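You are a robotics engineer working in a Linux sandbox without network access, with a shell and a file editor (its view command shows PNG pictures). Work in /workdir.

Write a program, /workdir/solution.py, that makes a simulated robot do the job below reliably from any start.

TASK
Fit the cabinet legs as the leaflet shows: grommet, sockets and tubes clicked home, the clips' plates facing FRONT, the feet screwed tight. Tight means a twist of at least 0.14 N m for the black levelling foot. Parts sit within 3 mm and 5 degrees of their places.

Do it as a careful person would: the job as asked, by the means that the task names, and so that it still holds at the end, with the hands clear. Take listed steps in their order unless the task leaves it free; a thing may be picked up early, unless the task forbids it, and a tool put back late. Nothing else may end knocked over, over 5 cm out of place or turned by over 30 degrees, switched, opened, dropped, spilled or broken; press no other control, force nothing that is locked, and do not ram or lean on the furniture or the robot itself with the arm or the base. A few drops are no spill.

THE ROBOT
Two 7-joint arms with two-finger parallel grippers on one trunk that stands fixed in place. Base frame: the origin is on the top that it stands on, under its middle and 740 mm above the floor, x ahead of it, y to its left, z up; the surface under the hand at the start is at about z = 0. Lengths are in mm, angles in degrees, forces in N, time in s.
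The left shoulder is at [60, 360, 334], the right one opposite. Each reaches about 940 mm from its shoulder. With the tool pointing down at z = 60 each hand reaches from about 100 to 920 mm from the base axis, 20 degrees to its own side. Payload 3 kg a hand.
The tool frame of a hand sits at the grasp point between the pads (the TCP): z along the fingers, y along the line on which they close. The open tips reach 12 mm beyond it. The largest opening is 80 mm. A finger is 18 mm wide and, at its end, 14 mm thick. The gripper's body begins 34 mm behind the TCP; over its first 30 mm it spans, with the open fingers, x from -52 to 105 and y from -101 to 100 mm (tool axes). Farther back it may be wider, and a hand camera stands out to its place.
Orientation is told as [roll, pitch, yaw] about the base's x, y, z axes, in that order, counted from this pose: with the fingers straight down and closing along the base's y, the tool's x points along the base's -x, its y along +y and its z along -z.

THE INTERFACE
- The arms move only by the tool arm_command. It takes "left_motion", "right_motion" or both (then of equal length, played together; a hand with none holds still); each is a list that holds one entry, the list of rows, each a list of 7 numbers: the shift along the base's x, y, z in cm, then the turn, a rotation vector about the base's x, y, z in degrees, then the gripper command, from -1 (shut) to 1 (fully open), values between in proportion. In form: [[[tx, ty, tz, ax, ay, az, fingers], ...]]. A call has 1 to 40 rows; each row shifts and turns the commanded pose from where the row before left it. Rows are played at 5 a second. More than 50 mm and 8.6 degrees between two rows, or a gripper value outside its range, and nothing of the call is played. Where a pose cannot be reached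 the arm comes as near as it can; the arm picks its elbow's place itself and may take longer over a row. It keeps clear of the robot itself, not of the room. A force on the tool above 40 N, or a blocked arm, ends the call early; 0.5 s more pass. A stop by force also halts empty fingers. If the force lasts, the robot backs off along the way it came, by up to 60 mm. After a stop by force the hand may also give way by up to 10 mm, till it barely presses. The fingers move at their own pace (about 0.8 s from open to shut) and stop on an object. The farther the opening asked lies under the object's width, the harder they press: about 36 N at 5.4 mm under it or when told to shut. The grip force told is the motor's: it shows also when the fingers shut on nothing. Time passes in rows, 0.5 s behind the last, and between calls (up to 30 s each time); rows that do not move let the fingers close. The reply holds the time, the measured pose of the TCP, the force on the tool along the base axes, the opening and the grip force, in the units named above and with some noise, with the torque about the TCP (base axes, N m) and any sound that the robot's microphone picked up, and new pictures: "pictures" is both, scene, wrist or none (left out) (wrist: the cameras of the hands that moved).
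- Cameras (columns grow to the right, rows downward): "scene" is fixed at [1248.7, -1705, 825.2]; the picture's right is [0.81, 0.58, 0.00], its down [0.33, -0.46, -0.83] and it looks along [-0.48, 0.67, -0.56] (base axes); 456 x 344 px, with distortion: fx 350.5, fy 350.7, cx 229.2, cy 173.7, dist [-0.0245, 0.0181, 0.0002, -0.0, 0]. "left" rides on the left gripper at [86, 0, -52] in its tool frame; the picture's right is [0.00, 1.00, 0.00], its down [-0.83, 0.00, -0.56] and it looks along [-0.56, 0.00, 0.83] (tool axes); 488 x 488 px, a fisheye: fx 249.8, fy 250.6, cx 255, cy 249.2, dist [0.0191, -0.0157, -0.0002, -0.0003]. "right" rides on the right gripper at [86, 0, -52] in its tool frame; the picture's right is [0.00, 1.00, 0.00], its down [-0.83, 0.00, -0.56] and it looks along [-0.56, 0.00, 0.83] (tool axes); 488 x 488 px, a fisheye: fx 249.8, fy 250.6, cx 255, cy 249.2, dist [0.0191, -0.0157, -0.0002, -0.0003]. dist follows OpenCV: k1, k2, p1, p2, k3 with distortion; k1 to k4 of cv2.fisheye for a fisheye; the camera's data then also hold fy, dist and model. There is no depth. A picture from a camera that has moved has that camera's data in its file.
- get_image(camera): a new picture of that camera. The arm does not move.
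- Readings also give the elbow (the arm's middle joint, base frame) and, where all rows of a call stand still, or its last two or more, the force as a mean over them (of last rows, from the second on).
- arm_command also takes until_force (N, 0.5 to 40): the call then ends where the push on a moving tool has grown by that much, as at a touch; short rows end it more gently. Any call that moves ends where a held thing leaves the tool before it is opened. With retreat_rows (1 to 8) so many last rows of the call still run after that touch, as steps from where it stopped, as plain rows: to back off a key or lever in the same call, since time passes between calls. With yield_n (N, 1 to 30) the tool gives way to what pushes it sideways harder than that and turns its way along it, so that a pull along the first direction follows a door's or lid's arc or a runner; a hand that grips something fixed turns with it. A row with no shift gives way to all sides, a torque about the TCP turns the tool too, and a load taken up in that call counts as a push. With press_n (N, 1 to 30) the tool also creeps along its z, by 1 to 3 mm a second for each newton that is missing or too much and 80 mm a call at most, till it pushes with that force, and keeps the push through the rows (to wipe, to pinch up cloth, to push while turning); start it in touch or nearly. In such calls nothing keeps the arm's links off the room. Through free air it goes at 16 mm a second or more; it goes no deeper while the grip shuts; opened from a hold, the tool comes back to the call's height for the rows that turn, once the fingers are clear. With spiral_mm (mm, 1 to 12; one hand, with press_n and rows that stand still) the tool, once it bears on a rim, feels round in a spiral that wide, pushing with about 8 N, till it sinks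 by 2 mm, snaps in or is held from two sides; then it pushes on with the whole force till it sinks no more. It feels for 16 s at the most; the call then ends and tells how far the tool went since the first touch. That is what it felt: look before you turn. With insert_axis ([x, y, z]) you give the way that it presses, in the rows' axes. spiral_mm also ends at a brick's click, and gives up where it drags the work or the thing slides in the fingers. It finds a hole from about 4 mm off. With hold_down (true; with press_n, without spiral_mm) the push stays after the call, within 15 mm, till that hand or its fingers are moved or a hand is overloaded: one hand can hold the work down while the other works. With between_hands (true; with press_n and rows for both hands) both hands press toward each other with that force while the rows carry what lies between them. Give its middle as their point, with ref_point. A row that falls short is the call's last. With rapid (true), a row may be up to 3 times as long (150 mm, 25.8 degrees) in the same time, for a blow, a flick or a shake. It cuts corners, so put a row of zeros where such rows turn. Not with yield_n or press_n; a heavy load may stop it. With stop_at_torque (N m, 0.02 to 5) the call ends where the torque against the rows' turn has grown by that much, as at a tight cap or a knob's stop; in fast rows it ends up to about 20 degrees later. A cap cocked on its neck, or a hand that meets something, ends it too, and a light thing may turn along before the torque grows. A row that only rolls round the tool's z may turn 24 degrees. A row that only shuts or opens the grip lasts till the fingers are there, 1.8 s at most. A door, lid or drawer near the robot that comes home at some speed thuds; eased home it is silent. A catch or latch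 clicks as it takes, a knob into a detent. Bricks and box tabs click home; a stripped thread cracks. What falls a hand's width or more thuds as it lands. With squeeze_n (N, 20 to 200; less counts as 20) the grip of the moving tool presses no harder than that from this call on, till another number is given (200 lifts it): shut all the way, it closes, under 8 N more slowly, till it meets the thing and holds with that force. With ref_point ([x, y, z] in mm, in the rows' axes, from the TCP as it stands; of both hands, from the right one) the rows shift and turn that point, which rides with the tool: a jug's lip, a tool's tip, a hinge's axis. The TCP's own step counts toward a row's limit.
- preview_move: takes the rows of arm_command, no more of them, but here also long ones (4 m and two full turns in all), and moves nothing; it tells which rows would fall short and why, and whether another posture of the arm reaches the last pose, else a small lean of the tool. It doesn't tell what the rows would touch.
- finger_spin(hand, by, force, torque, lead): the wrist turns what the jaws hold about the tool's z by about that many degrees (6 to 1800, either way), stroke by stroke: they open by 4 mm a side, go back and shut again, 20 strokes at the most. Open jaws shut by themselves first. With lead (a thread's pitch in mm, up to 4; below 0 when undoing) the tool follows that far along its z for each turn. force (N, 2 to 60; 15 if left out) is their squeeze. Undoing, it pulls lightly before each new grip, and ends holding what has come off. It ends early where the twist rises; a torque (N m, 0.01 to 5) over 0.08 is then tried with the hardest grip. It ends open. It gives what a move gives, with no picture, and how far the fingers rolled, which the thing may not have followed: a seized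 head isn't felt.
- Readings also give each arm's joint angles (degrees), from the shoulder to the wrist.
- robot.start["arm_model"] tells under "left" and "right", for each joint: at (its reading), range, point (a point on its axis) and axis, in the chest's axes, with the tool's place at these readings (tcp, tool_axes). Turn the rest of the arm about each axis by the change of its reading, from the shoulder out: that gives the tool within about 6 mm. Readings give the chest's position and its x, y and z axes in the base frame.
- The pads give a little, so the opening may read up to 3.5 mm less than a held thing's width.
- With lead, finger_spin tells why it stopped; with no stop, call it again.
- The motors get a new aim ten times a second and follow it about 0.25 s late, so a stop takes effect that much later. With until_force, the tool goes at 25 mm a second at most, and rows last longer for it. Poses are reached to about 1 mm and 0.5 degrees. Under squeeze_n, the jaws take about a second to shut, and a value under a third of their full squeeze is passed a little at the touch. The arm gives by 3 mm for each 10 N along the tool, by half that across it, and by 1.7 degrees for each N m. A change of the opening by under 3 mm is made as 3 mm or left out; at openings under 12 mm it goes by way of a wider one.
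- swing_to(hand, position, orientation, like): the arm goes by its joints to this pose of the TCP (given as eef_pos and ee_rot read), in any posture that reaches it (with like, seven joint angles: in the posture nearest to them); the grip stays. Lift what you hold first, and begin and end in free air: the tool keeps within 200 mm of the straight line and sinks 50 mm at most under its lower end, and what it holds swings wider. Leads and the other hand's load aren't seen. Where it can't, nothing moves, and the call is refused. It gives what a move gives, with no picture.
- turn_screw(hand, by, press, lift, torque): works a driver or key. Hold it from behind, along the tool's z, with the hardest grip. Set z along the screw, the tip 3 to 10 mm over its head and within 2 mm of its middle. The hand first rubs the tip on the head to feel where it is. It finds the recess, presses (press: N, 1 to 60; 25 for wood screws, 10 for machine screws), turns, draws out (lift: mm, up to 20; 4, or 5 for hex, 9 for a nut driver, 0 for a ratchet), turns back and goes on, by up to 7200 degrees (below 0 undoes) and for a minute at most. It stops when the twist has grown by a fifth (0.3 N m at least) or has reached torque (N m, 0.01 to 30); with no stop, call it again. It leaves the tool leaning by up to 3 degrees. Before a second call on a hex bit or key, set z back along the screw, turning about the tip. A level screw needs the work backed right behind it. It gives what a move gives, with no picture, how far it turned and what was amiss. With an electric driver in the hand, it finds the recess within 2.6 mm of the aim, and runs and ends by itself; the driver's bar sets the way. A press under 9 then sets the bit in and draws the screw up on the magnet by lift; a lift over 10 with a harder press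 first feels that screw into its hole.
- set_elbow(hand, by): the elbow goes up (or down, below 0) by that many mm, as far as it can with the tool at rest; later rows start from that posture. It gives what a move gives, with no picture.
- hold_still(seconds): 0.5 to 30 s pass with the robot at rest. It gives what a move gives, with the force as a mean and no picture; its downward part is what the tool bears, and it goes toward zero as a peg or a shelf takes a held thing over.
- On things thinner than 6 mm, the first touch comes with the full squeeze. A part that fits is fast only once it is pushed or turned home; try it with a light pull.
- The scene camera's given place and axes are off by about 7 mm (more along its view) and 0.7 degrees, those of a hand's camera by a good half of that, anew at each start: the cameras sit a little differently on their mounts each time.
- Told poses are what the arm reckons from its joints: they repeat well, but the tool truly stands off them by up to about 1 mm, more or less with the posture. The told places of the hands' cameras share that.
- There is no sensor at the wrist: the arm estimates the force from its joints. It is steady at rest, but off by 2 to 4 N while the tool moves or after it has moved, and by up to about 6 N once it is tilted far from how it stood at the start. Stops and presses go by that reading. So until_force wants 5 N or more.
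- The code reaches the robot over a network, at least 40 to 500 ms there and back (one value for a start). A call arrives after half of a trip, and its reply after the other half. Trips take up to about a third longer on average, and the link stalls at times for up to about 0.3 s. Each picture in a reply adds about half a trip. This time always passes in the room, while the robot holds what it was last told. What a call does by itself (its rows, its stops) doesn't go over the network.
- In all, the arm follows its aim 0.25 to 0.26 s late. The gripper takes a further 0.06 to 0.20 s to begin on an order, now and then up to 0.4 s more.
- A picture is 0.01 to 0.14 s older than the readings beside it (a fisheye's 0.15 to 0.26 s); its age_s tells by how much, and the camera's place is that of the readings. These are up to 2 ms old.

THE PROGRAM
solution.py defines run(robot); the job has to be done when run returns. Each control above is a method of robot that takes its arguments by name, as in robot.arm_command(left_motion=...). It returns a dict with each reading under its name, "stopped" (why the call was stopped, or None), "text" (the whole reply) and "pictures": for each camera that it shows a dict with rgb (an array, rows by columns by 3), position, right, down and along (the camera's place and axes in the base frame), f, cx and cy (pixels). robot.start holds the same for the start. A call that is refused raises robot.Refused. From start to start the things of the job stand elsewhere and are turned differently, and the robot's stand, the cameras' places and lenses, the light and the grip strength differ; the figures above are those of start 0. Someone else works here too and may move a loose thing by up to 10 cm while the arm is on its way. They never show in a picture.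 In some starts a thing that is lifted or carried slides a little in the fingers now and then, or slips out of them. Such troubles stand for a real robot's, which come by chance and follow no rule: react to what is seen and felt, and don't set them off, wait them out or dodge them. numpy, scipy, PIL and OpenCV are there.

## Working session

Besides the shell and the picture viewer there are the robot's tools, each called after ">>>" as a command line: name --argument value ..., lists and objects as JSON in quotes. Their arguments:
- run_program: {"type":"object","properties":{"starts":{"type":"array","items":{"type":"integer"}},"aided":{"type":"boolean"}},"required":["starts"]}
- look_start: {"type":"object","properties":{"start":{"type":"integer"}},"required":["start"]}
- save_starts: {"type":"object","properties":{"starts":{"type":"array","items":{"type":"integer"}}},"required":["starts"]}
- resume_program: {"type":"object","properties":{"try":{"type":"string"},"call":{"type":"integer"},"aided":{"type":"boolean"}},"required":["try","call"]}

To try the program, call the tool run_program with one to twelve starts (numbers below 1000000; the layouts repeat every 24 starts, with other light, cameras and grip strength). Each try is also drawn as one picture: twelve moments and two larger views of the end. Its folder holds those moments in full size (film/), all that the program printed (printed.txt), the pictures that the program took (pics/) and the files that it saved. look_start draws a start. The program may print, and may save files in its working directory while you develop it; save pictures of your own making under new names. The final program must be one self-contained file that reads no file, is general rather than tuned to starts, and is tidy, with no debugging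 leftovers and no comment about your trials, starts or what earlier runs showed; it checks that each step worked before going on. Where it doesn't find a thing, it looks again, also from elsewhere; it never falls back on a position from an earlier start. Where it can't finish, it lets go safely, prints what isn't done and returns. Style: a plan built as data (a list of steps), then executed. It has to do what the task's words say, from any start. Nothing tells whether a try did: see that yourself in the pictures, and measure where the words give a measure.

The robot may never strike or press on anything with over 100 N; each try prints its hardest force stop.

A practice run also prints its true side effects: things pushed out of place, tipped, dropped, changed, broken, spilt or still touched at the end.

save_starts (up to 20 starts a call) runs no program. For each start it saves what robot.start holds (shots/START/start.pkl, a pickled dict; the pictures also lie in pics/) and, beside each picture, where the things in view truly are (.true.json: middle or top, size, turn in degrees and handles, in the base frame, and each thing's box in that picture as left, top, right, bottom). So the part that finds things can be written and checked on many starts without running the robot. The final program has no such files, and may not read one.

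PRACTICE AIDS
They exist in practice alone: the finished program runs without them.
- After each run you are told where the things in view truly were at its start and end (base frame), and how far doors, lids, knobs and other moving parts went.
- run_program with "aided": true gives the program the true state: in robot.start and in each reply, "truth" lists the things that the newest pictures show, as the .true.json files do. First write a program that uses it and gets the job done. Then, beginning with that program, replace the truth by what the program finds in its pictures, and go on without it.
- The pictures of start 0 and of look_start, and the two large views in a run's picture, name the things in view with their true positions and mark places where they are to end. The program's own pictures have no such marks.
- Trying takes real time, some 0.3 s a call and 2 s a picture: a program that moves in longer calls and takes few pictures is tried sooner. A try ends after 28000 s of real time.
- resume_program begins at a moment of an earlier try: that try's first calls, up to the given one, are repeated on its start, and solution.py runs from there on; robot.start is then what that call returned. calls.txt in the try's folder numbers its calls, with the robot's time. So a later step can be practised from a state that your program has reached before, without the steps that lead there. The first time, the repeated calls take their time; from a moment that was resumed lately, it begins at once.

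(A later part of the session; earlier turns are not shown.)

```bash
cd /workdir && cat src/c_view.py src/d_bench.py
```

```text
# ---------------------------------------------------------------------------- pictures

def finger_boxes(gap):
    """The fingers, as boxes in the tool's frame: the tips, and the wider links behind them."""
    boxes = []
    for half_width, near, far, back, front in ((9, 0, 14, -10, 12), (11, 2, 28, -34, -8)):
        near, far = gap / 2 + near, gap / 2 + far
        boxes += [((-half_width, near, back), (half_width, far, front)),
                  ((-half_width, -far, back), (half_width, -near, front))]
    return boxes


class View:
    """A picture from a hand's fisheye camera, with where the camera and the tool were."""

    def __init__(self, picture, tool, gap, mount=np.eye(4)):
        self.tool, self.rgb = tool, picture["rgb"].astype(np.float32)
        axes = np.stack([picture[key] for key in ("right", "down", "along")], 1)
        self.told = pose(picture["position"], Rotation.from_matrix(axes).as_matrix())
        self.centre = np.array([picture["cx"], picture["cy"]])
        self.focal = np.array([picture["f"], picture["fy"]])
        self.bend = np.concatenate([[1.0], picture["dist"]])
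        self.correct(mount)
        self.clear = self._clear_of_hand(gap)
        self.tone = cv2.GaussianBlur(np.log(self.rgb + 30), (0, 0), 0.7)
        across, down = (cv2.Sobel(self.tone, -1, *d, scale=1 / 8) for d in ((1, 0), (0, 1)))
        tensor = np.stack([(a * b).mean(2) for a, b in
                           ((across, across), (across, down), (down, down))], 2)
        self.grain = max(0.006, 1.5 * np.sqrt(np.median((tensor[..., 0] + tensor[..., 2])[self.clear])))
        tensor /= (tensor[..., 0] + tensor[..., 2] + (2 * self.grain) ** 2)[..., None]
        self.grain_field = cv2.GaussianBlur(
            np.dstack([tensor[..., 0] - tensor[..., 2], 2 * tensor[..., 1]]), (0, 0), 1.0)

    def correct(self, mount):
        """Takes the camera to sit off its told place by this much."""
        self.camera = self.told @ mount
        self.eye, self.into_camera = self.camera[:3, 3], inverse(self.camera)

    def project(self, points):
        local = apply(self.into_camera, points)
        aside = np.hypot(local[..., 0], local[..., 1]) + 1e-9
        angle = np.arctan2(aside, local[..., 2])
        bent = angle * np.polyval(self.bend[::-1], np.minimum(angle, 1.3) ** 2)
        return self.centre + self.focal * local[..., :2] * (bent / aside)[..., None]

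    def _clear_of_hand(self, gap):
        clear = np.zeros(self.rgb.shape[:2], np.uint8)
        cv2.circle(clear, tuple(int(c) for c in self.centre), int(self.focal[0]), 1, -1)
        for low, high in finger_boxes(gap):
            corners = self.project(apply(self.tool, box_edges(low, high, 2.0)[0]))
            cv2.fillConvexPoly(clear, cv2.convexHull(corners.astype(np.int32)), 0)
        brow = self.project(apply(self.tool, [(0, y, -33) for y in range(-120, 121, 10)]))
        below = [brow[-1] + (0, 500), brow[0] + (0, 500)]
        cv2.fillPoly(clear, [np.vstack([brow, below]).astype(np.int32)], 0)
        clear = cv2.erode(clear, np.ones((7, 7), np.uint8), borderType=cv2.BORDER_CONSTANT, borderValue=0)
        return clear.astype(bool)

    @staticmethod
    def at(image, pixels):
        """The nearest pixels of an image."""
        return image[np.clip(pixels[..., 1] + 0.5, 0, image.shape[0] - 1).astype(int),
                     np.clip(pixels[..., 0] + 0.5, 0, image.shape[1] - 1).astype(int)]

    def edges(self, thing, others=()):
        """The edges of a thing that should show: points, their normals in the picture, signs."""
        points, directions, signs = thing.shape.edges(apply(inverse(thing.pose), self.eye))
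        points, directions = apply(thing.pose, points), directions @ thing.pose[:3, :3].T
        pixels = self.project(points)
        along = self.project(points + directions) - pixels
        normals = unit(along[:, ::-1] * (1, -1))
        outward = self.project(points + np.cross(directions, thing.pose[:3, 2])) - pixels
        signs = signs * np.sign((outward * normals).sum(1))
        shown = self.at(self.clear, pixels)
        for other in others:
            if other is not thing and shown.any():
                shown[shown] = ~other.hides(points[shown], self.eye)
        return points[shown], normals[shown], signs[shown]

    def agreement(self, points, normals, offsets):
        """For each offset of an outline, the sum of how well the picture's edges follow it."""
        pixels = self.project(points + offsets[:, None])
        doubled = np.stack([normals[:, 0] ** 2 - normals[:, 1] ** 2, 2 * normals.prod(1)], 1)
        seen = self.at(self.clear, pixels)
        return ((self.at(self.grain_field, pixels) * doubled).sum(2) * seen).sum(1), seen.sum(1)

    def find_edges(self, points, normals, signs, window):
        """The nearest edge along each normal: its pixel, and how sure it is (0 to 1)."""
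        pixels = self.project(points)
        steps = np.arange(-window - 1, window + 1.01, 0.5)
        lines = pixels[:, None] + normals[:, None] * steps[:, None]
        aside = normals[:, None, ::-1] * (1, -1)
        tones = sum(cv2.remap(self.tone, (lines + k * aside).astype(np.float32), None, cv2.INTER_LINEAR)
                    for k in (-1.5, 0, 1.5)) / 3
        slopes = tones[:, 2:] - tones[:, :-2]
        strength = np.sqrt((slopes ** 2).mean(2)) * (slopes.sum(2) * signs[:, None] >= 0)
        before, here, after = strength[:, :-2], strength[:, 1:-1], strength[:, 2:]
        sure = here ** 2 / (here ** 2 + (1.5 * self.grain) ** 2) * ((here >= before) & (here > after))
        merit = sure * np.sqrt(here) * np.exp(-0.5 * (steps[2:-2] / (0.6 * window)) ** 2)
        best = np.arange(len(points)), merit.argmax(1)
        between = 0.25 * (before - after)[best] / np.minimum((before - 2 * here + after)[best], -1e-9)
        distance = steps[2:-2][best[1]] + np.clip(between, -0.25, 0.25)
        return pixels + normals * distance[:, None], sure[best]


def refine(thing, views, freedom, others=(), axes=np.eye(3), windows=(4, 3, 2, 2, 1.5, 1.5)):
    """Moves a thing's model onto the edges in the views, and says how much of it they support.

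    The freedom is how far it may be off: three shifts and three turns about the given axes.
    """
    freedom = np.asarray(freedom, float) * np.repeat([1, np.pi / 180], 3)
    current, moved = Thing(thing.shape, thing.pose), np.zeros(6)
    others = [other for other in others if other is not thing]
    for window in windows:
        normal_matrix, pull, agreed, total = np.eye(6), -moved, np.zeros((2, 2)), 2 * np.eye(2)
        for view in views:
            points, normals, signs = view.edges(current, others)
            if len(points) == 0:
                continue
            found, sure = view.find_edges(points, normals, signs, window)
            pixels = view.project(points)
            misses = ((found - pixels) * normals).sum(1)
            slopes = np.stack([((view.project(points + 0.1 * axis) - pixels) * normals).sum(1) * 10
                               for axis in np.eye(3)], 1)
            jacobian = np.hstack([slopes @ axes, np.cross(points - current.middle, slopes) @ axes]) * freedom
            weights = sure / (1 + (misses / (0.4 * window)) ** 2)
            normal_matrix += jacobian.T @ (jacobian * weights[:, None])
            pull = pull + jacobian.T @ (weights * misses)
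            facing = unit(slopes)[:, :2]
            agreed += facing.T @ (facing * (sure * np.exp(-0.5 * (misses / 0.9) ** 2))[:, None])
            total += facing.T @ facing
        weakest, strongest = np.sort(np.linalg.eigvals(np.linalg.solve(total, agreed)).real)
        step = np.linalg.solve(normal_matrix, pull)
        moved, step, support = moved + step, step * freedom, 0.75 * weakest + 0.25 * strongest
        rotation = Rotation.from_rotvec(axes @ step[3:]).as_matrix() @ current.pose[:3, :3]
        origin = current.middle + axes @ step[:3] - rotation @ thing.shape.middle
        current = Thing(thing.shape, pose(origin, rotation), support)
    return current


def best_offset(thing, views, offsets, others=()):
    """The thing, shifted by that one of the offsets at which the edges follow it best."""
    sums = [view.agreement(*view.edges(thing, others)[:2], offsets) for view in views]
    scores = sum(agreed for agreed, _ in sums) / (sum(count for _, count in sums) + 10)
    return Thing(thing.shape, shifted(thing.pose, offsets[scores.argmax()]), scores.max())


# ---------------------------------------------------------------------------- the bench

PANEL_TOP, BOARD_TOP = 27.0, 9.0
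SEEN = 0.36
BENCH_FRONT = 234.0
PANEL_HALF = np.array([135.0, 232.0])
BOARD_LOW, BOARD_HIGH = np.array([-155.0, -450.0]), np.array([225.0, 450.0])
HOLES = {"middle": (-60, 0), "right rear": (-82, -180), "right front": (82, -180),
         "left front": (82, 180), "left rear": (-82, 180)}


def hole_at(panel, place):
    return Thing(WASTE_HOLE if place == "middle" else PEG_HOLE, panel @ pose((*HOLES[place], 0)))


def ground(panel, points):
    """The height of the panel, the job board or the bench under each point."""
    local = apply(inverse(panel), points)[..., :2]
    on_board = ((local > BOARD_LOW) & (local < BOARD_HIGH)).all(-1)
    return np.where((np.abs(local) < PANEL_HALF).all(-1), PANEL_TOP, on_board * BOARD_TOP)


def find_panel(view):
    """The panel's pose (x to its front) by its pattern of holes, or None."""
    cell, ticks = 2.0, np.arange(-600, 600, 2.0)
    origin = np.array([view.eye[0], view.eye[1], PANEL_TOP])
    pixels = view.project(origin + np.stack(np.meshgrid(ticks, ticks, [0.0], indexing="ij"), -1)[:, :, 0])
    light = view.at(view.tone.mean(2), pixels) * view.at(view.clear, pixels)

    def dark_spots(shape):
        inner = shape.profile[0, 0] / cell
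        ring = np.zeros((2 * int(inner + 9) + 1,) * 2, np.uint8)
        cv2.circle(ring, (len(ring) // 2,) * 2, int(inner + 7), 1, 2)
        spots = np.clip(cv2.erode(light, ring) - cv2.GaussianBlur(light, (0, 0), inner / 2), 0, 0.4)
        return cv2.GaussianBlur(cv2.dilate(spots, np.ones((5, 5))), (0, 0), 1.5) / 0.4

    small, large = dark_spots(PEG_HOLE), dark_spots(WASTE_HOLE)
    cells = np.argwhere(large > 0.5)
    best_score, best = 0.7, None
    for yaw in np.arange(-180, 180, 1.0) if len(cells) else ():
        spans = [turn(yaw)[:2, :2] @ np.subtract(spot, HOLES["middle"]) / cell
                 for place, spot in HOLES.items() if place != "middle"]
        scores = (large[tuple(cells.T)] + sum(View.at(small, (cells + s)[:, ::-1]) for s in spans)) / 5
        if scores.max() > best_score:
            waste = pose(origin + (*ticks[cells[scores.argmax()]], 0), turn(yaw))
            best_score, best = scores.max(), waste @ inverse(pose((*HOLES["middle"], 0)))
    return best


def calibrate(views, panel):
    """How the camera sits off its told place, and the panel's pose, from views of the holes.

    Also gives the root mean square of what stays unexplained, in pixels.
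    """
    def unpack(values):
        mount = pose(values[:3], Rotation.from_rotvec(values[3:6], degrees=True).as_matrix())
        return mount, panel @ pose((*values[6:8], 0), turn(values[8]))

    def misses(values):
        mount, placed = unpack(values)
        for view in views:
            view.correct(mount)
        return np.concatenate([view.project(hole_at(placed, place).pose[:3, 3]) - pixel
                               for view, place, pixel in sightings] + [values * prior])

    values, prior = np.zeros(9), np.repeat([0.3 / 4, 0.3 / 0.5, 0.01], 3)
    for reach in (14, 4):
        mount, placed = unpack(values)
        sightings = []
        for view, place in itertools.product(views, HOLES):
            view.correct(mount)
            hole = hole_at(placed, place)
            outline = view.project(hole.skin)
            if view.at(view.clear, outline).all() and unit(view.eye - hole.middle)[2] > 0.55:
                hole = refine(best_offset(hole, [view], square_grid(reach, 1.0)), [view], (3, 3, 0, 0, 0, 0))
                if hole.support > SEEN:
                    sightings.append((view, place, view.project(hole.pose[:3, 3])))
        if len(sightings) < 8:
            return np.eye(4), panel, np.inf
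        values = least_squares(misses, values, loss="soft_l1", f_scale=0.4).x
    return *unpack(values), np.sqrt(np.mean(misses(values)[:-9] ** 2))


def panel_colour(view, panel):
    return np.median(view.at(view.rgb, view.project(apply(panel, square_grid(40, 4)))), 0)


def likeness(view, white, pale):
    """For each pixel, how much its colour is that of a white part, or of a dark one (0 to 1)."""
    red, green, blue = np.moveaxis(cv2.GaussianBlur(view.rgb, (0, 0), 1.3) / white, 2, 0)
    light = (red + green + blue) / 3
    greenness = (green - (red + blue) / 2) / (light + 0.05)
    warmth = (red - blue) / (2 * light + 0.1)
    mat = view.clear & (greenness > 0.07) & (warmth < -0.04)
    light = light / (np.median(light[mat]) if mat.sum() > 2000 else 0.6)
    grey = np.clip((0.075 - greenness) / 0.04, 0, 1) * np.clip((0.11 - warmth) / 0.05, 0, 1)
    return grey * np.clip((light - 0.7) / 0.3 if pale else (1.5 - light) / 0.3, 0, 1)


def rested(thing, panel):
    """The thing, set exactly level and on the ground if it nearly is."""
    tilt = tilt_of(thing.pose)
    level = 90 * round(tilt / 90)
    if abs(tilt - level) > 9 or level not in thing.shape.usual_tilts + thing.shape.fallen_tilts:
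        return thing
    heading = thing.pose[:3, 2] if level == 90 else thing.pose[:3, 0] * np.sign(thing.pose[2, 2])
    rotation = turn(bearing(heading), level)
    levelled = Thing(thing.shape, pose(thing.middle - rotation @ thing.shape.middle, rotation), thing.support)
    drops = levelled.skin[:, 2].min() - np.array([0, BOARD_TOP, PANEL_TOP])
    drop = drops[np.abs(drops).argmin()]
    if abs(drop) < 4:
        levelled.pose = shifted(levelled.pose, -drop * UP)
    return levelled


def overlap(first, second):
    """Whether two things would have to lie in one another."""
    if np.linalg.norm(first.middle - second.middle) < 24:
        return True
    return any(np.mean(a.depth(b.skin) > 1.5) > 0.04 for a, b in ((first, second), (second, first)))


def candidates(shape, tilts, views, white, panel, centre, reach):
    """Rough poses of a shape, resting near the centre, that suit the colours and edges seen."""
    cell, border = 4.0, 14
    count = int(reach / cell) + border
    ticks = np.arange(-count, count + 1) * cell
    voxels = np.stack(np.meshgrid(ticks + centre[0], ticks + centre[1], np.arange(31) * cell, indexing="ij"), -1)
    alike, seen = 0.0, 0.0
    for view in views:
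        pixels = view.project(voxels)
        clear = view.at(view.clear, pixels)
        alike, seen = alike + view.at(likeness(view, white, shape.pale), pixels) * clear, seen + clear
    alike = alike / np.maximum(seen, min(2, len(views)))
    heights = ground(panel, voxels[:, :, 0])
    near = cv2.dilate(alike[:, :, 2:].max(2).astype(np.float32), np.ones((9, 9))) > 0.7
    near &= apply(inverse(panel), voxels[:, :, 0])[..., 0] < BENCH_FRONT
    spots = np.argwhere(near[border:-border, border:-border]) + border
    core = shape.middle + (shape.skin - shape.middle) * 0.87
    core = core[np.linspace(0, len(core) - 1, 29).astype(int)]
    found = []
    for tilt in tilts:
        for yaw in range(0, 360, 12) if tilt % 180 or shape.boxes else (0,):
            rotation = turn(yaw, tilt)
            skin, inner = ((points - shape.middle) @ rotation.T for points in (shape.skin, core))
            low = skin[np.argsort(skin[:, 2])[:60:2]]
            under = spots[:, None] + np.round(low[:, :2] / cell).astype(int)
            lift = (heights[under[..., 0], under[..., 1]] - low[:, 2]).max(1)
            index = np.round(np.column_stack([spots, lift / cell])[:, None] + inner / cell).astype(int)
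            filled = alike[index[..., 0], index[..., 1], np.clip(index[..., 2], 0, 30)].mean(1)
            keep = filled > (0.55 if shape.pale else 0.7)
            middles = voxels[spots[keep, 0], spots[keep, 1], 0] + lift[keep, None] * UP
            patches = np.floor(middles[:, :2] / 40)
            for patch in np.unique(patches, axis=0):
                within = middles[(patches == patch).all(1)]
                start = Thing(shape, pose(within.mean(0) - rotation @ shape.middle, rotation))
                found.append(best_offset(start, views, within - within.mean(0)))
    return sorted(found, key=lambda thing: -thing.support)


def open_end_evidence(tube, views, others):
    """Above zero if the views show the tube's bore at its model's open end, below if at the other."""
    angles = np.linspace(0, 2 * np.pi, 24, endpoint=False)
    circle = np.stack([np.cos(angles), np.sin(angles), 0 * angles], 1)
    evidence = 0.0
    for view, (height, sense) in itertools.product(views, ((TUBE.height, 1), (0, -1))):
        face = apply(tube.pose, np.vstack([6 * circle, 15.3 * circle]) + height * UP)
        facing = sense * unit(view.eye - face.mean(0)) @ tube.pose[:3, 2]
        shown = view.at(view.clear, view.project(face))
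        for other in others:
            shown &= other is tube or ~other.hides(face, view.eye)
        if facing > 0.3 and shown.mean() > 0.8:
            tones = view.at(view.tone, view.project(face)).mean(1)
            evidence += sense * facing * np.clip((np.median(tones[24:]) - np.median(tones[:24])) / 0.1 - 1, -1, 1)
    return evidence


def flipped(thing):
    """The thing, end over end about its middle."""
    return Thing(thing.shape, thing.pose @ pose(2 * thing.shape.middle, turn(roll=180)), thing.support)


def search(wanted, views, white, panel, centre, reach, known, fallen=False):
    """Loose parts near the centre, other than the known ones: of each shape as many as wanted."""
    fitted = []
    for shape in (shape for shape, count in wanted.items() if count > 0):
        tried = []
        tilts = shape.usual_tilts + (shape.fallen_tilts if fallen else ())
        for rough in candidates(shape, tilts, views, white, panel, centre, reach):
            if rough.support < 0.15 or len(tried) == 36:
                break
            if (sum(np.linalg.norm(rough.middle - other.middle) < 20 for other in tried) < 5
                    and not any(overlap(rough, thing) for thing in known)):
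                tried.append(rough)
                fitted.append(refine(rough, views, (4, 4, 3, 6, 6, 6)))
    found = []
    while fitted:
        best = max(fitted, key=lambda thing: thing.support)
        fitted.remove(best)
        if best.support < 0.25:
            break
        best = rested(refine(best, views, (2, 2, 2, 3, 3, 3), known + found, windows=(2, 1.5)), panel)
        if (best.support > SEEN and not any(overlap(best, thing) for thing in known + found)
                and sum(thing.shape is best.shape for thing in found) < wanted[best.shape]):
            found.append(best)
    return [flipped(thing) if thing.shape is TUBE and open_end_evidence(thing, views, known + found) < 0
            else thing for thing in found]
```

```bash
cd /workdir && cat src/e_arm.py src/f_scene.py
```

```text
# ---------------------------------------------------------------------------- the arms
# A stance of a hand is (x, y, z, yaw, pitch, roll); its yaw counts on past a half turn.

class Setback(Exception):
    """Something went wrong that another attempt may put right."""


def stance_at(position, yaw=0.0, pitch=0.0, roll=0.0):
    return np.array([*position, yaw, pitch, roll], float)


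def tool_pose(stance):
    return pose(stance[:3], turn(*stance[3:]) @ FINGERS_DOWN)


def stance_of(tool, near_yaw):
    roll, pitch, yaw = Rotation.from_matrix(tool[:3, :3] @ FINGERS_DOWN).as_euler("xyz", degrees=True)
    return stance_at(tool[:3, 3], near_yaw + wrap(yaw - near_yaw), pitch, roll)


def raised(stance, by):
    return stance + stance_at(by * UP)


BODY_BOXES = [((-52, -101, -64), (105, 101, -34)), ((-60, -105, -130), (115, 105, -64)),
              ((-70, -70, -280), (70, 70, -130))]
BODY_POINTS = np.vstack([box_edges(low, high, 12.0)[0] for low, high in BODY_BOXES[:2]])


class Hand:
    """One arm with its gripper and its camera."""

    UPPER_ARM, FOREARM, WRIST_OFFSET, WRIST_TO_TCP = 326.6, 392.8, 88.0, 207.0

    def __init__(self, robot, side):
        self.robot, self.side, self.outward = robot, side, 1 if side == "left" else -1
        model = robot.start["arm_model"][side]
        self.shoulder = np.add(robot.start["chest position"], model["point"][0])
        self.roll_range = model["range"][6]
        self.mount, self.panel, self.white = np.eye(4), None, None
        self.fingers, self.held = 1.0, None
        self.note(robot.start)

    def note(self, reply):
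        def reading(name):
            return reply[f"{self.side}_{name}"]

        roll, pitch, yaw = reading("ee_rot")
        position, self.joints = reading("eef_pos"), reading("joint angles")
        by_joints = bearing(position - self.shoulder) + self.outward * self.joints[6]
        self.stance = stance_at(position, by_joints + wrap(yaw - by_joints), pitch, roll)
        self.gap, self.twist = reading("finger_gap"), reading("moment")[2]
        self.push = reading("contact_force")[2]
        self.stopped, self.clicked = reply["stopped"], "snap" in reply["text"] or "click" in reply["text"]

    @property
    def tool(self):
        return tool_pose(self.stance)

    def posture(self, stance):
        """Roughly the joint angles for a stance with the elbow up, and how far out the wrist is."""
        def corner(a, b, opposite):
            return np.degrees(np.arccos(np.clip((a * a + b * b - opposite ** 2) / (2 * a * b), -1, 1)))

        tool = tool_pose(stance)
        axis = tool[:3, 2]
        span = hub = tool[:3, 3] - self.WRIST_TO_TCP * axis - self.shoulder
        for _ in range(4):
            length, rise = np.linalg.norm(span), np.degrees(np.arcsin(unit(span)[2]))
            forearm, hinge, _ = turn(bearing(span), corner(length, self.FOREARM, self.UPPER_ARM) + 12.1 - rise).T
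            offset = unit(forearm - axis * (forearm @ axis) + np.cross(axis, hinge))
            span = hub - self.WRIST_OFFSET * offset
        roughly = bearing(span) - stance[3]
        roll = roughly + wrap(bearing(offset @ tool[:3, :2] * (-1, 1)) - roughly)
        return [-self.outward * bearing(span), 75.4 - rise - corner(length, self.UPPER_ARM, self.FOREARM), 0.0,
                206.8 - corner(self.UPPER_ARM, self.FOREARM, length), 0.0,
                bearing((forearm @ axis, forearm @ offset)), -self.outward * roll], length

    def strain(self, stance):
        """How awkward a stance is for the arm: near 0 if easy, infinite if out of its range."""
        joints, length = self.posture(stance)
        roll_room = min(joints[6] - self.roll_range[0], self.roll_range[1] - joints[6])
        if not 228 < length < 697 or roll_room < 20 or joints[5] < -15:
            return np.inf
        return max(0, length - 650, 270 - length) / 15 + max(0, 100 - roll_room) / 40 + max(0, 15 - joints[5]) / 8

    @property
    def twisted(self):
        """Whether the arm has wandered from its posture with the elbow up."""
        return abs(self.joints[2]) > 38 and np.abs(self.stance[4:]).max() < 25

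    def straighten(self):
        """Takes the posture with the elbow up again. It needs free air all round."""
        joints = [float(angle) for angle in self.posture(self.stance)[0]]
        x, y, z, yaw, pitch, roll = map(float, self.stance)
        try:
            self.note(self.robot.swing_to(hand=self.side, position=[x, y, z],
                                          orientation=[roll, pitch, wrap(yaw)], like=joints))
        except self.robot.Refused:
            self.note(self.robot.set_elbow(hand=self.side, by=100))

    def yaws(self, point, step):
        """Yaws all through the wrist's range for a hand over the point, the middle one first."""
        middle = bearing(point - self.shoulder) + self.outward * np.mean(self.roll_range)
        return middle + np.array(sorted(np.arange(-(150 // step), 150 // step + 1) * step, key=abs))

    def equivalent(self, stance):
        """The same pose of the tool, with its yaw counted within the wrist's range."""
        return stance_of(tool_pose(stance), self.yaws(stance[:3], 150)[0])

    def play(self, steps, **options):
        """Plays rows given as a shift in mm and a rotation vector."""
        rows = [[*map(float, np.divide(step, (10, 10, 10, 1, 1, 1))), self.fingers] for step in steps]
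        self.note(self.robot.arm_command(**{f"{self.side}_motion": [rows]}, **options))
        if self.held and self.gap < self.held_gap - 6:
            self.held, lost = None, self.held
            raise Dropped(lost.shape, self.stance[:3])

    def steps_to(self, stance, fractions):
        poses = [tool_pose(self.stance + (stance - self.stance) * f) for f in (0, *fractions)]
        return [[*(b - a)[:3, 3], *Rotation.from_matrix(b[:3, :3] @ a[:3, :3].T).as_rotvec(degrees=True)]
                for a, b in zip(poses, poses[1:])]

    def glide(self, stance, pace=32.0, **options):
        """Goes straight to a stance, easing in and out."""
        for _ in range(5):
            way = stance - self.stance
            count = int(np.ceil(max(np.linalg.norm(way[:3]) / pace, np.abs(way[3:]).sum() / 8, 0.1)))
            speeds = np.array([0.4] + [1.0] * count + [0.5, 0.2, 0.0])
            steps = self.steps_to(stance, np.cumsum(speeds) / speeds.sum())
            self.play(steps[:40], **options)
            if self.stopped:
                raise Setback(f"the {self.side} hand was stopped: {self.stopped}")
            miss = np.abs(stance - self.stance)
            if miss[:3].max() < 1.5 and miss[3:].max() < 1.0:
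                return
        raise Setback(f"the {self.side} hand does not get to where it should")

    def feel_down(self, stance, force=6.0):
        """Goes slowly to a stance; says whether a touch stopped it."""
        count = int(np.clip(np.linalg.norm((stance - self.stance)[:3]) / 4 + 1, 2, 39))
        self.play(self.steps_to(stance, [*np.arange(1, count + 1) / count, 1.0]), until_force=force)
        return bool(self.stopped)

    def stay(self, rows=2, **options):
        self.play(np.zeros((rows, 6)), **options)

    def open(self, gap):
        self.held, fingers = None, float(min(gap, 80) / 40 - 1)
        if fingers != self.fingers:
            self.fingers = fingers
            self.stay()

    def shut(self):
        self.fingers = -1.0
        self.stay(3)
        self.held_gap = self.gap

    def ease(self):
        """Takes the push off after pressing."""
        self.play([(0, 0, 1.5, 0, 0, 0)] * 3, until_force=6)

    def look(self):
        picture = self.robot.get_image(camera=self.side)["pictures"][self.side]
        return View(picture, self.tool, self.gap, self.mount)

    def carried(self, stance=None):
        """The part in the hand, in the base frame."""
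        return Thing(self.held.shape, tool_pose(self.stance if stance is None else stance) @ self.held.pose)


class Dropped(Setback):
    def __init__(self, shape, where):
        super().__init__(f"a {shape.name} slipped out of the fingers")
        self.shape, self.where = shape, where


def viewpoint(point, distance, yaw, pitch):
    """The stance that has the point well within the camera's view, above the fingers."""
    rotation = turn(yaw, pitch) @ FINGERS_DOWN
    return stance_at(point - rotation @ (distance * np.array([-0.24, 0, 0.97]) + (86, 0, -52)), yaw, pitch)


# ---------------------------------------------------------------------------- what is where

STOCK = {GROMMET: 1, SOCKET: 4, TUBE: 4, CLIP: 2, FOOT: 4}
WORK_AREA = np.array([480.0, 0.0, PANEL_TOP])
AREAS = {"right": (40, -370, 0), "left": (40, 370, 0), "panel": (20, 0, 0)}


def fixtures():
    """Points on what stays put, in the panel's frame: its edges, its corner blocks, the leaflet."""
    half = np.array([*PANEL_HALF, 0])
    edges = box_edges(-half - (0, 0, 10), half, 6.0)[0]
    blocks = [box_edges(corner - (22, 22, 10), corner + (22, 22, 0), 6.0)[0]
              for corner in (half - (12, 12, 0)) * [(1, 1, 1), (1, -1, 1), (-1, 1, 1), (-1, -1, 1)]]
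    leaflet = [(-245 - 0.58 * z, y, z - PANEL_TOP) for y in range(-280, 281, 20) for z in range(0, 281, 20)]
    return np.vstack([edges, *blocks, leaflet])


class Scene:
    """The panel and the parts as last seen, and the hands' ways among them."""

    FIXTURES = fixtures()

    def __init__(self, robot):
        self.hands = [Hand(robot, "right"), Hand(robot, "left")]
        self.panel = pose(WORK_AREA)
        self.loose, self.fitted = [], {}
        self.busy = None

    @property
    def things(self):
        return self.loose + list(self.fitted.values())

    def missing(self):
        counted = self.things + [hand.held for hand in self.hands if hand.held]
        return {shape: count - sum(thing.shape is shape for thing in counted) for shape, count in STOCK.items()}

    def obstacles(self, but=None):
        return np.vstack([apply(self.panel, self.FIXTURES)] + [t.skin for t in self.things if t is not but])

    def room(self, stance, gap, obstacles, carried=None, inside=None):
        """The least distance from the hand, and what it carries, to the obstacles.

        A thing that is inside the open fingers has only to clear the gripper's body.
        """
        tool = tool_pose(stance)
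        near = obstacles[np.linalg.norm(obstacles - apply(tool, (0, 0, -100)), axis=1) < 250]
        local, body = apply(inverse(tool), near), apply(tool, BODY_POINTS)
        depths = [box_depth(local, low, high) for low, high in finger_boxes(gap) + BODY_BOXES]
        depths.append(ground(self.panel, body) - body[:, 2])
        if carried:
            depths.append(carried.depth(near))
        if inside:
            depths.append(box_depth(apply(inverse(tool), inside.skin), *BODY_BOXES[0]) - 8)
        return -np.concatenate(depths).max()

    def column_room(self, stance, gap, obstacles, inside=None):
        """The least room on the straight way down to a stance."""
        return min(self.room(raised(stance, by), gap, obstacles, inside=inside) for by in (0, 25, 60, 110))

    def travel(self, hand, goal):
        """Takes a hand up as far as it takes to clear everything, across, and down to the goal."""
        self.take_turn(hand)
        self.untwist(hand)
        obstacles = self.obstacles()
        way = goal - hand.stance
        fractions = np.linspace(0, 1, 2 + int(max(np.linalg.norm(way[:3]) / 20, np.abs(way[3:]).max() / 10)))

        def clear(stance):
            carried = hand.held and hand.carried(stance)
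            low = carried.skin[:, 2].min() if carried else stance[2] - 15
            return low > PANEL_TOP + 15 and self.room(stance, hand.gap, obstacles, carried) > 14

        for height in range(50, 400, 12):
            start, end = (raised(stance, max(0, height - stance[2])) for stance in (hand.stance, goal))
            if all(clear(start + (end - start) * fraction) for fraction in fractions):
                break
        if start[2] > hand.stance[2]:
            hand.glide(start, 20)
        hand.glide(end)
        if abs(hand.joints[2]) > 70:
            self.untwist(hand)
        if hand.stance[2] > goal[2] + 2:
            hand.glide(goal, 15)

    def untwist(self, hand):
        if hand.twisted:
            hand.glide(raised(hand.stance, max(0, 220 + 70 * bool(hand.held) - hand.stance[2])), 25)
            hand.straighten()

    def take_turn(self, hand):
        """Gets the other hand out of this one's way."""
        if self.busy is not hand:
            for other in self.hands:
                if other is not hand:
                    self.park(other)
            self.busy = hand

    def park(self, hand):
        self.busy = hand
        rest = stance_at((400, hand.outward * 560, 320), hand.outward * 45)
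        if np.abs(rest - hand.stance).max() > 10:
            self.travel(hand, rest)

    def views_from(self, hand, stances):
        """Pictures from those of the stances that the hand can take, each raised till it is clear."""
        views = []
        stances = sorted(stances, key=lambda stance: stance[3])
        if stances and abs(stances[0][3] - hand.stance[3]) > abs(stances[-1][3] - hand.stance[3]):
            stances.reverse()
        for stance in stances:
            while self.room(stance, 80, self.obstacles()) < 20:
                stance = raised(stance, 15)
            if hand.strain(stance) < np.inf:
                self.travel(hand, stance)
                hand.open(80)
                views.append(hand.look())
        return views

    def views_around(self, hand, point, distance, twist=0):
        yaws = hand.yaws(point, 150)[0] + np.array([-120, -40, 40, 120]) + twist
        return self.views_from(hand, [viewpoint(point, distance, yaw, -10) for yaw in yaws])

    def nearest_hand(self, point):
        return min(self.hands, key=lambda hand: apart(hand.shoulder, point))

    def locate_panel(self, hand):
        """Finds the panel with this hand's camera, and that camera's true seat by the panel's holes."""
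        for aside, distance in ((0, 380), (-80, 420), (80, 420), (0, 470)):
            views = self.views_from(hand, [viewpoint(self.panel[:3, 3] + (0, aside, 0), distance, 0, 10)])
            panel = find_panel(views[0]) if views else None
            if panel is None:
                continue
            side = hand.outward
            views += self.views_from(hand, [
                viewpoint(apply(panel, (x, side * y, 0)), distance, side * yaw, pitch)
                for x, y, distance, yaw, pitch in ((0, 110, 190, -30, 0), (-60, 60, 150, 30, -10),
                                                   (0, 60, 230, 80, -15), (30, 140, 160, 120, 0),
                                                   (-10, 40, 220, 165, 5))])
            mount, panel, unexplained = calibrate(views, panel)
            if unexplained < 0.7:
                hand.mount, hand.panel, self.panel = mount, panel, panel
                hand.white = panel_colour(views[0], panel)
                return
        raise Setback("the panel is not to be seen")

    def survey(self, centre, reach=220, distance=290, twist=0, fallen=False):
        """Looks at an area from four sides, and takes the loose parts there as they are now."""
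        hand = self.nearest_hand(centre)
        views = self.views_around(hand, centre, distance, twist)
        if len(views) > 1:
            self.loose = [thing for thing in self.loose if np.abs(thing.middle - centre)[:2].max() > reach - 15]
            self.loose += search(self.missing(), views, hand.white, hand.panel, centre, reach, self.things, fallen)

    def seek(self, shape, near=None):
        """Looks for a missing part: round the given point first, then everywhere, ever more closely."""
        looks = [] if near is None else [((near[0], near[1], PANEL_TOP), 150, 240, 0)]
        looks += [(apply(self.panel, area), 220, 290, 20) for area in AREAS.values()]
        looks += [(apply(self.panel, (x, y, 0)), 140, 220, -20)
                  for y in (400, -400, 130, -130, 600, -600) for x in (-90, 130)]
        for centre, reach, distance, twist in looks:
            if self.missing()[shape] > 0:
                self.survey(np.array(centre), reach, distance, twist, fallen=True)
```

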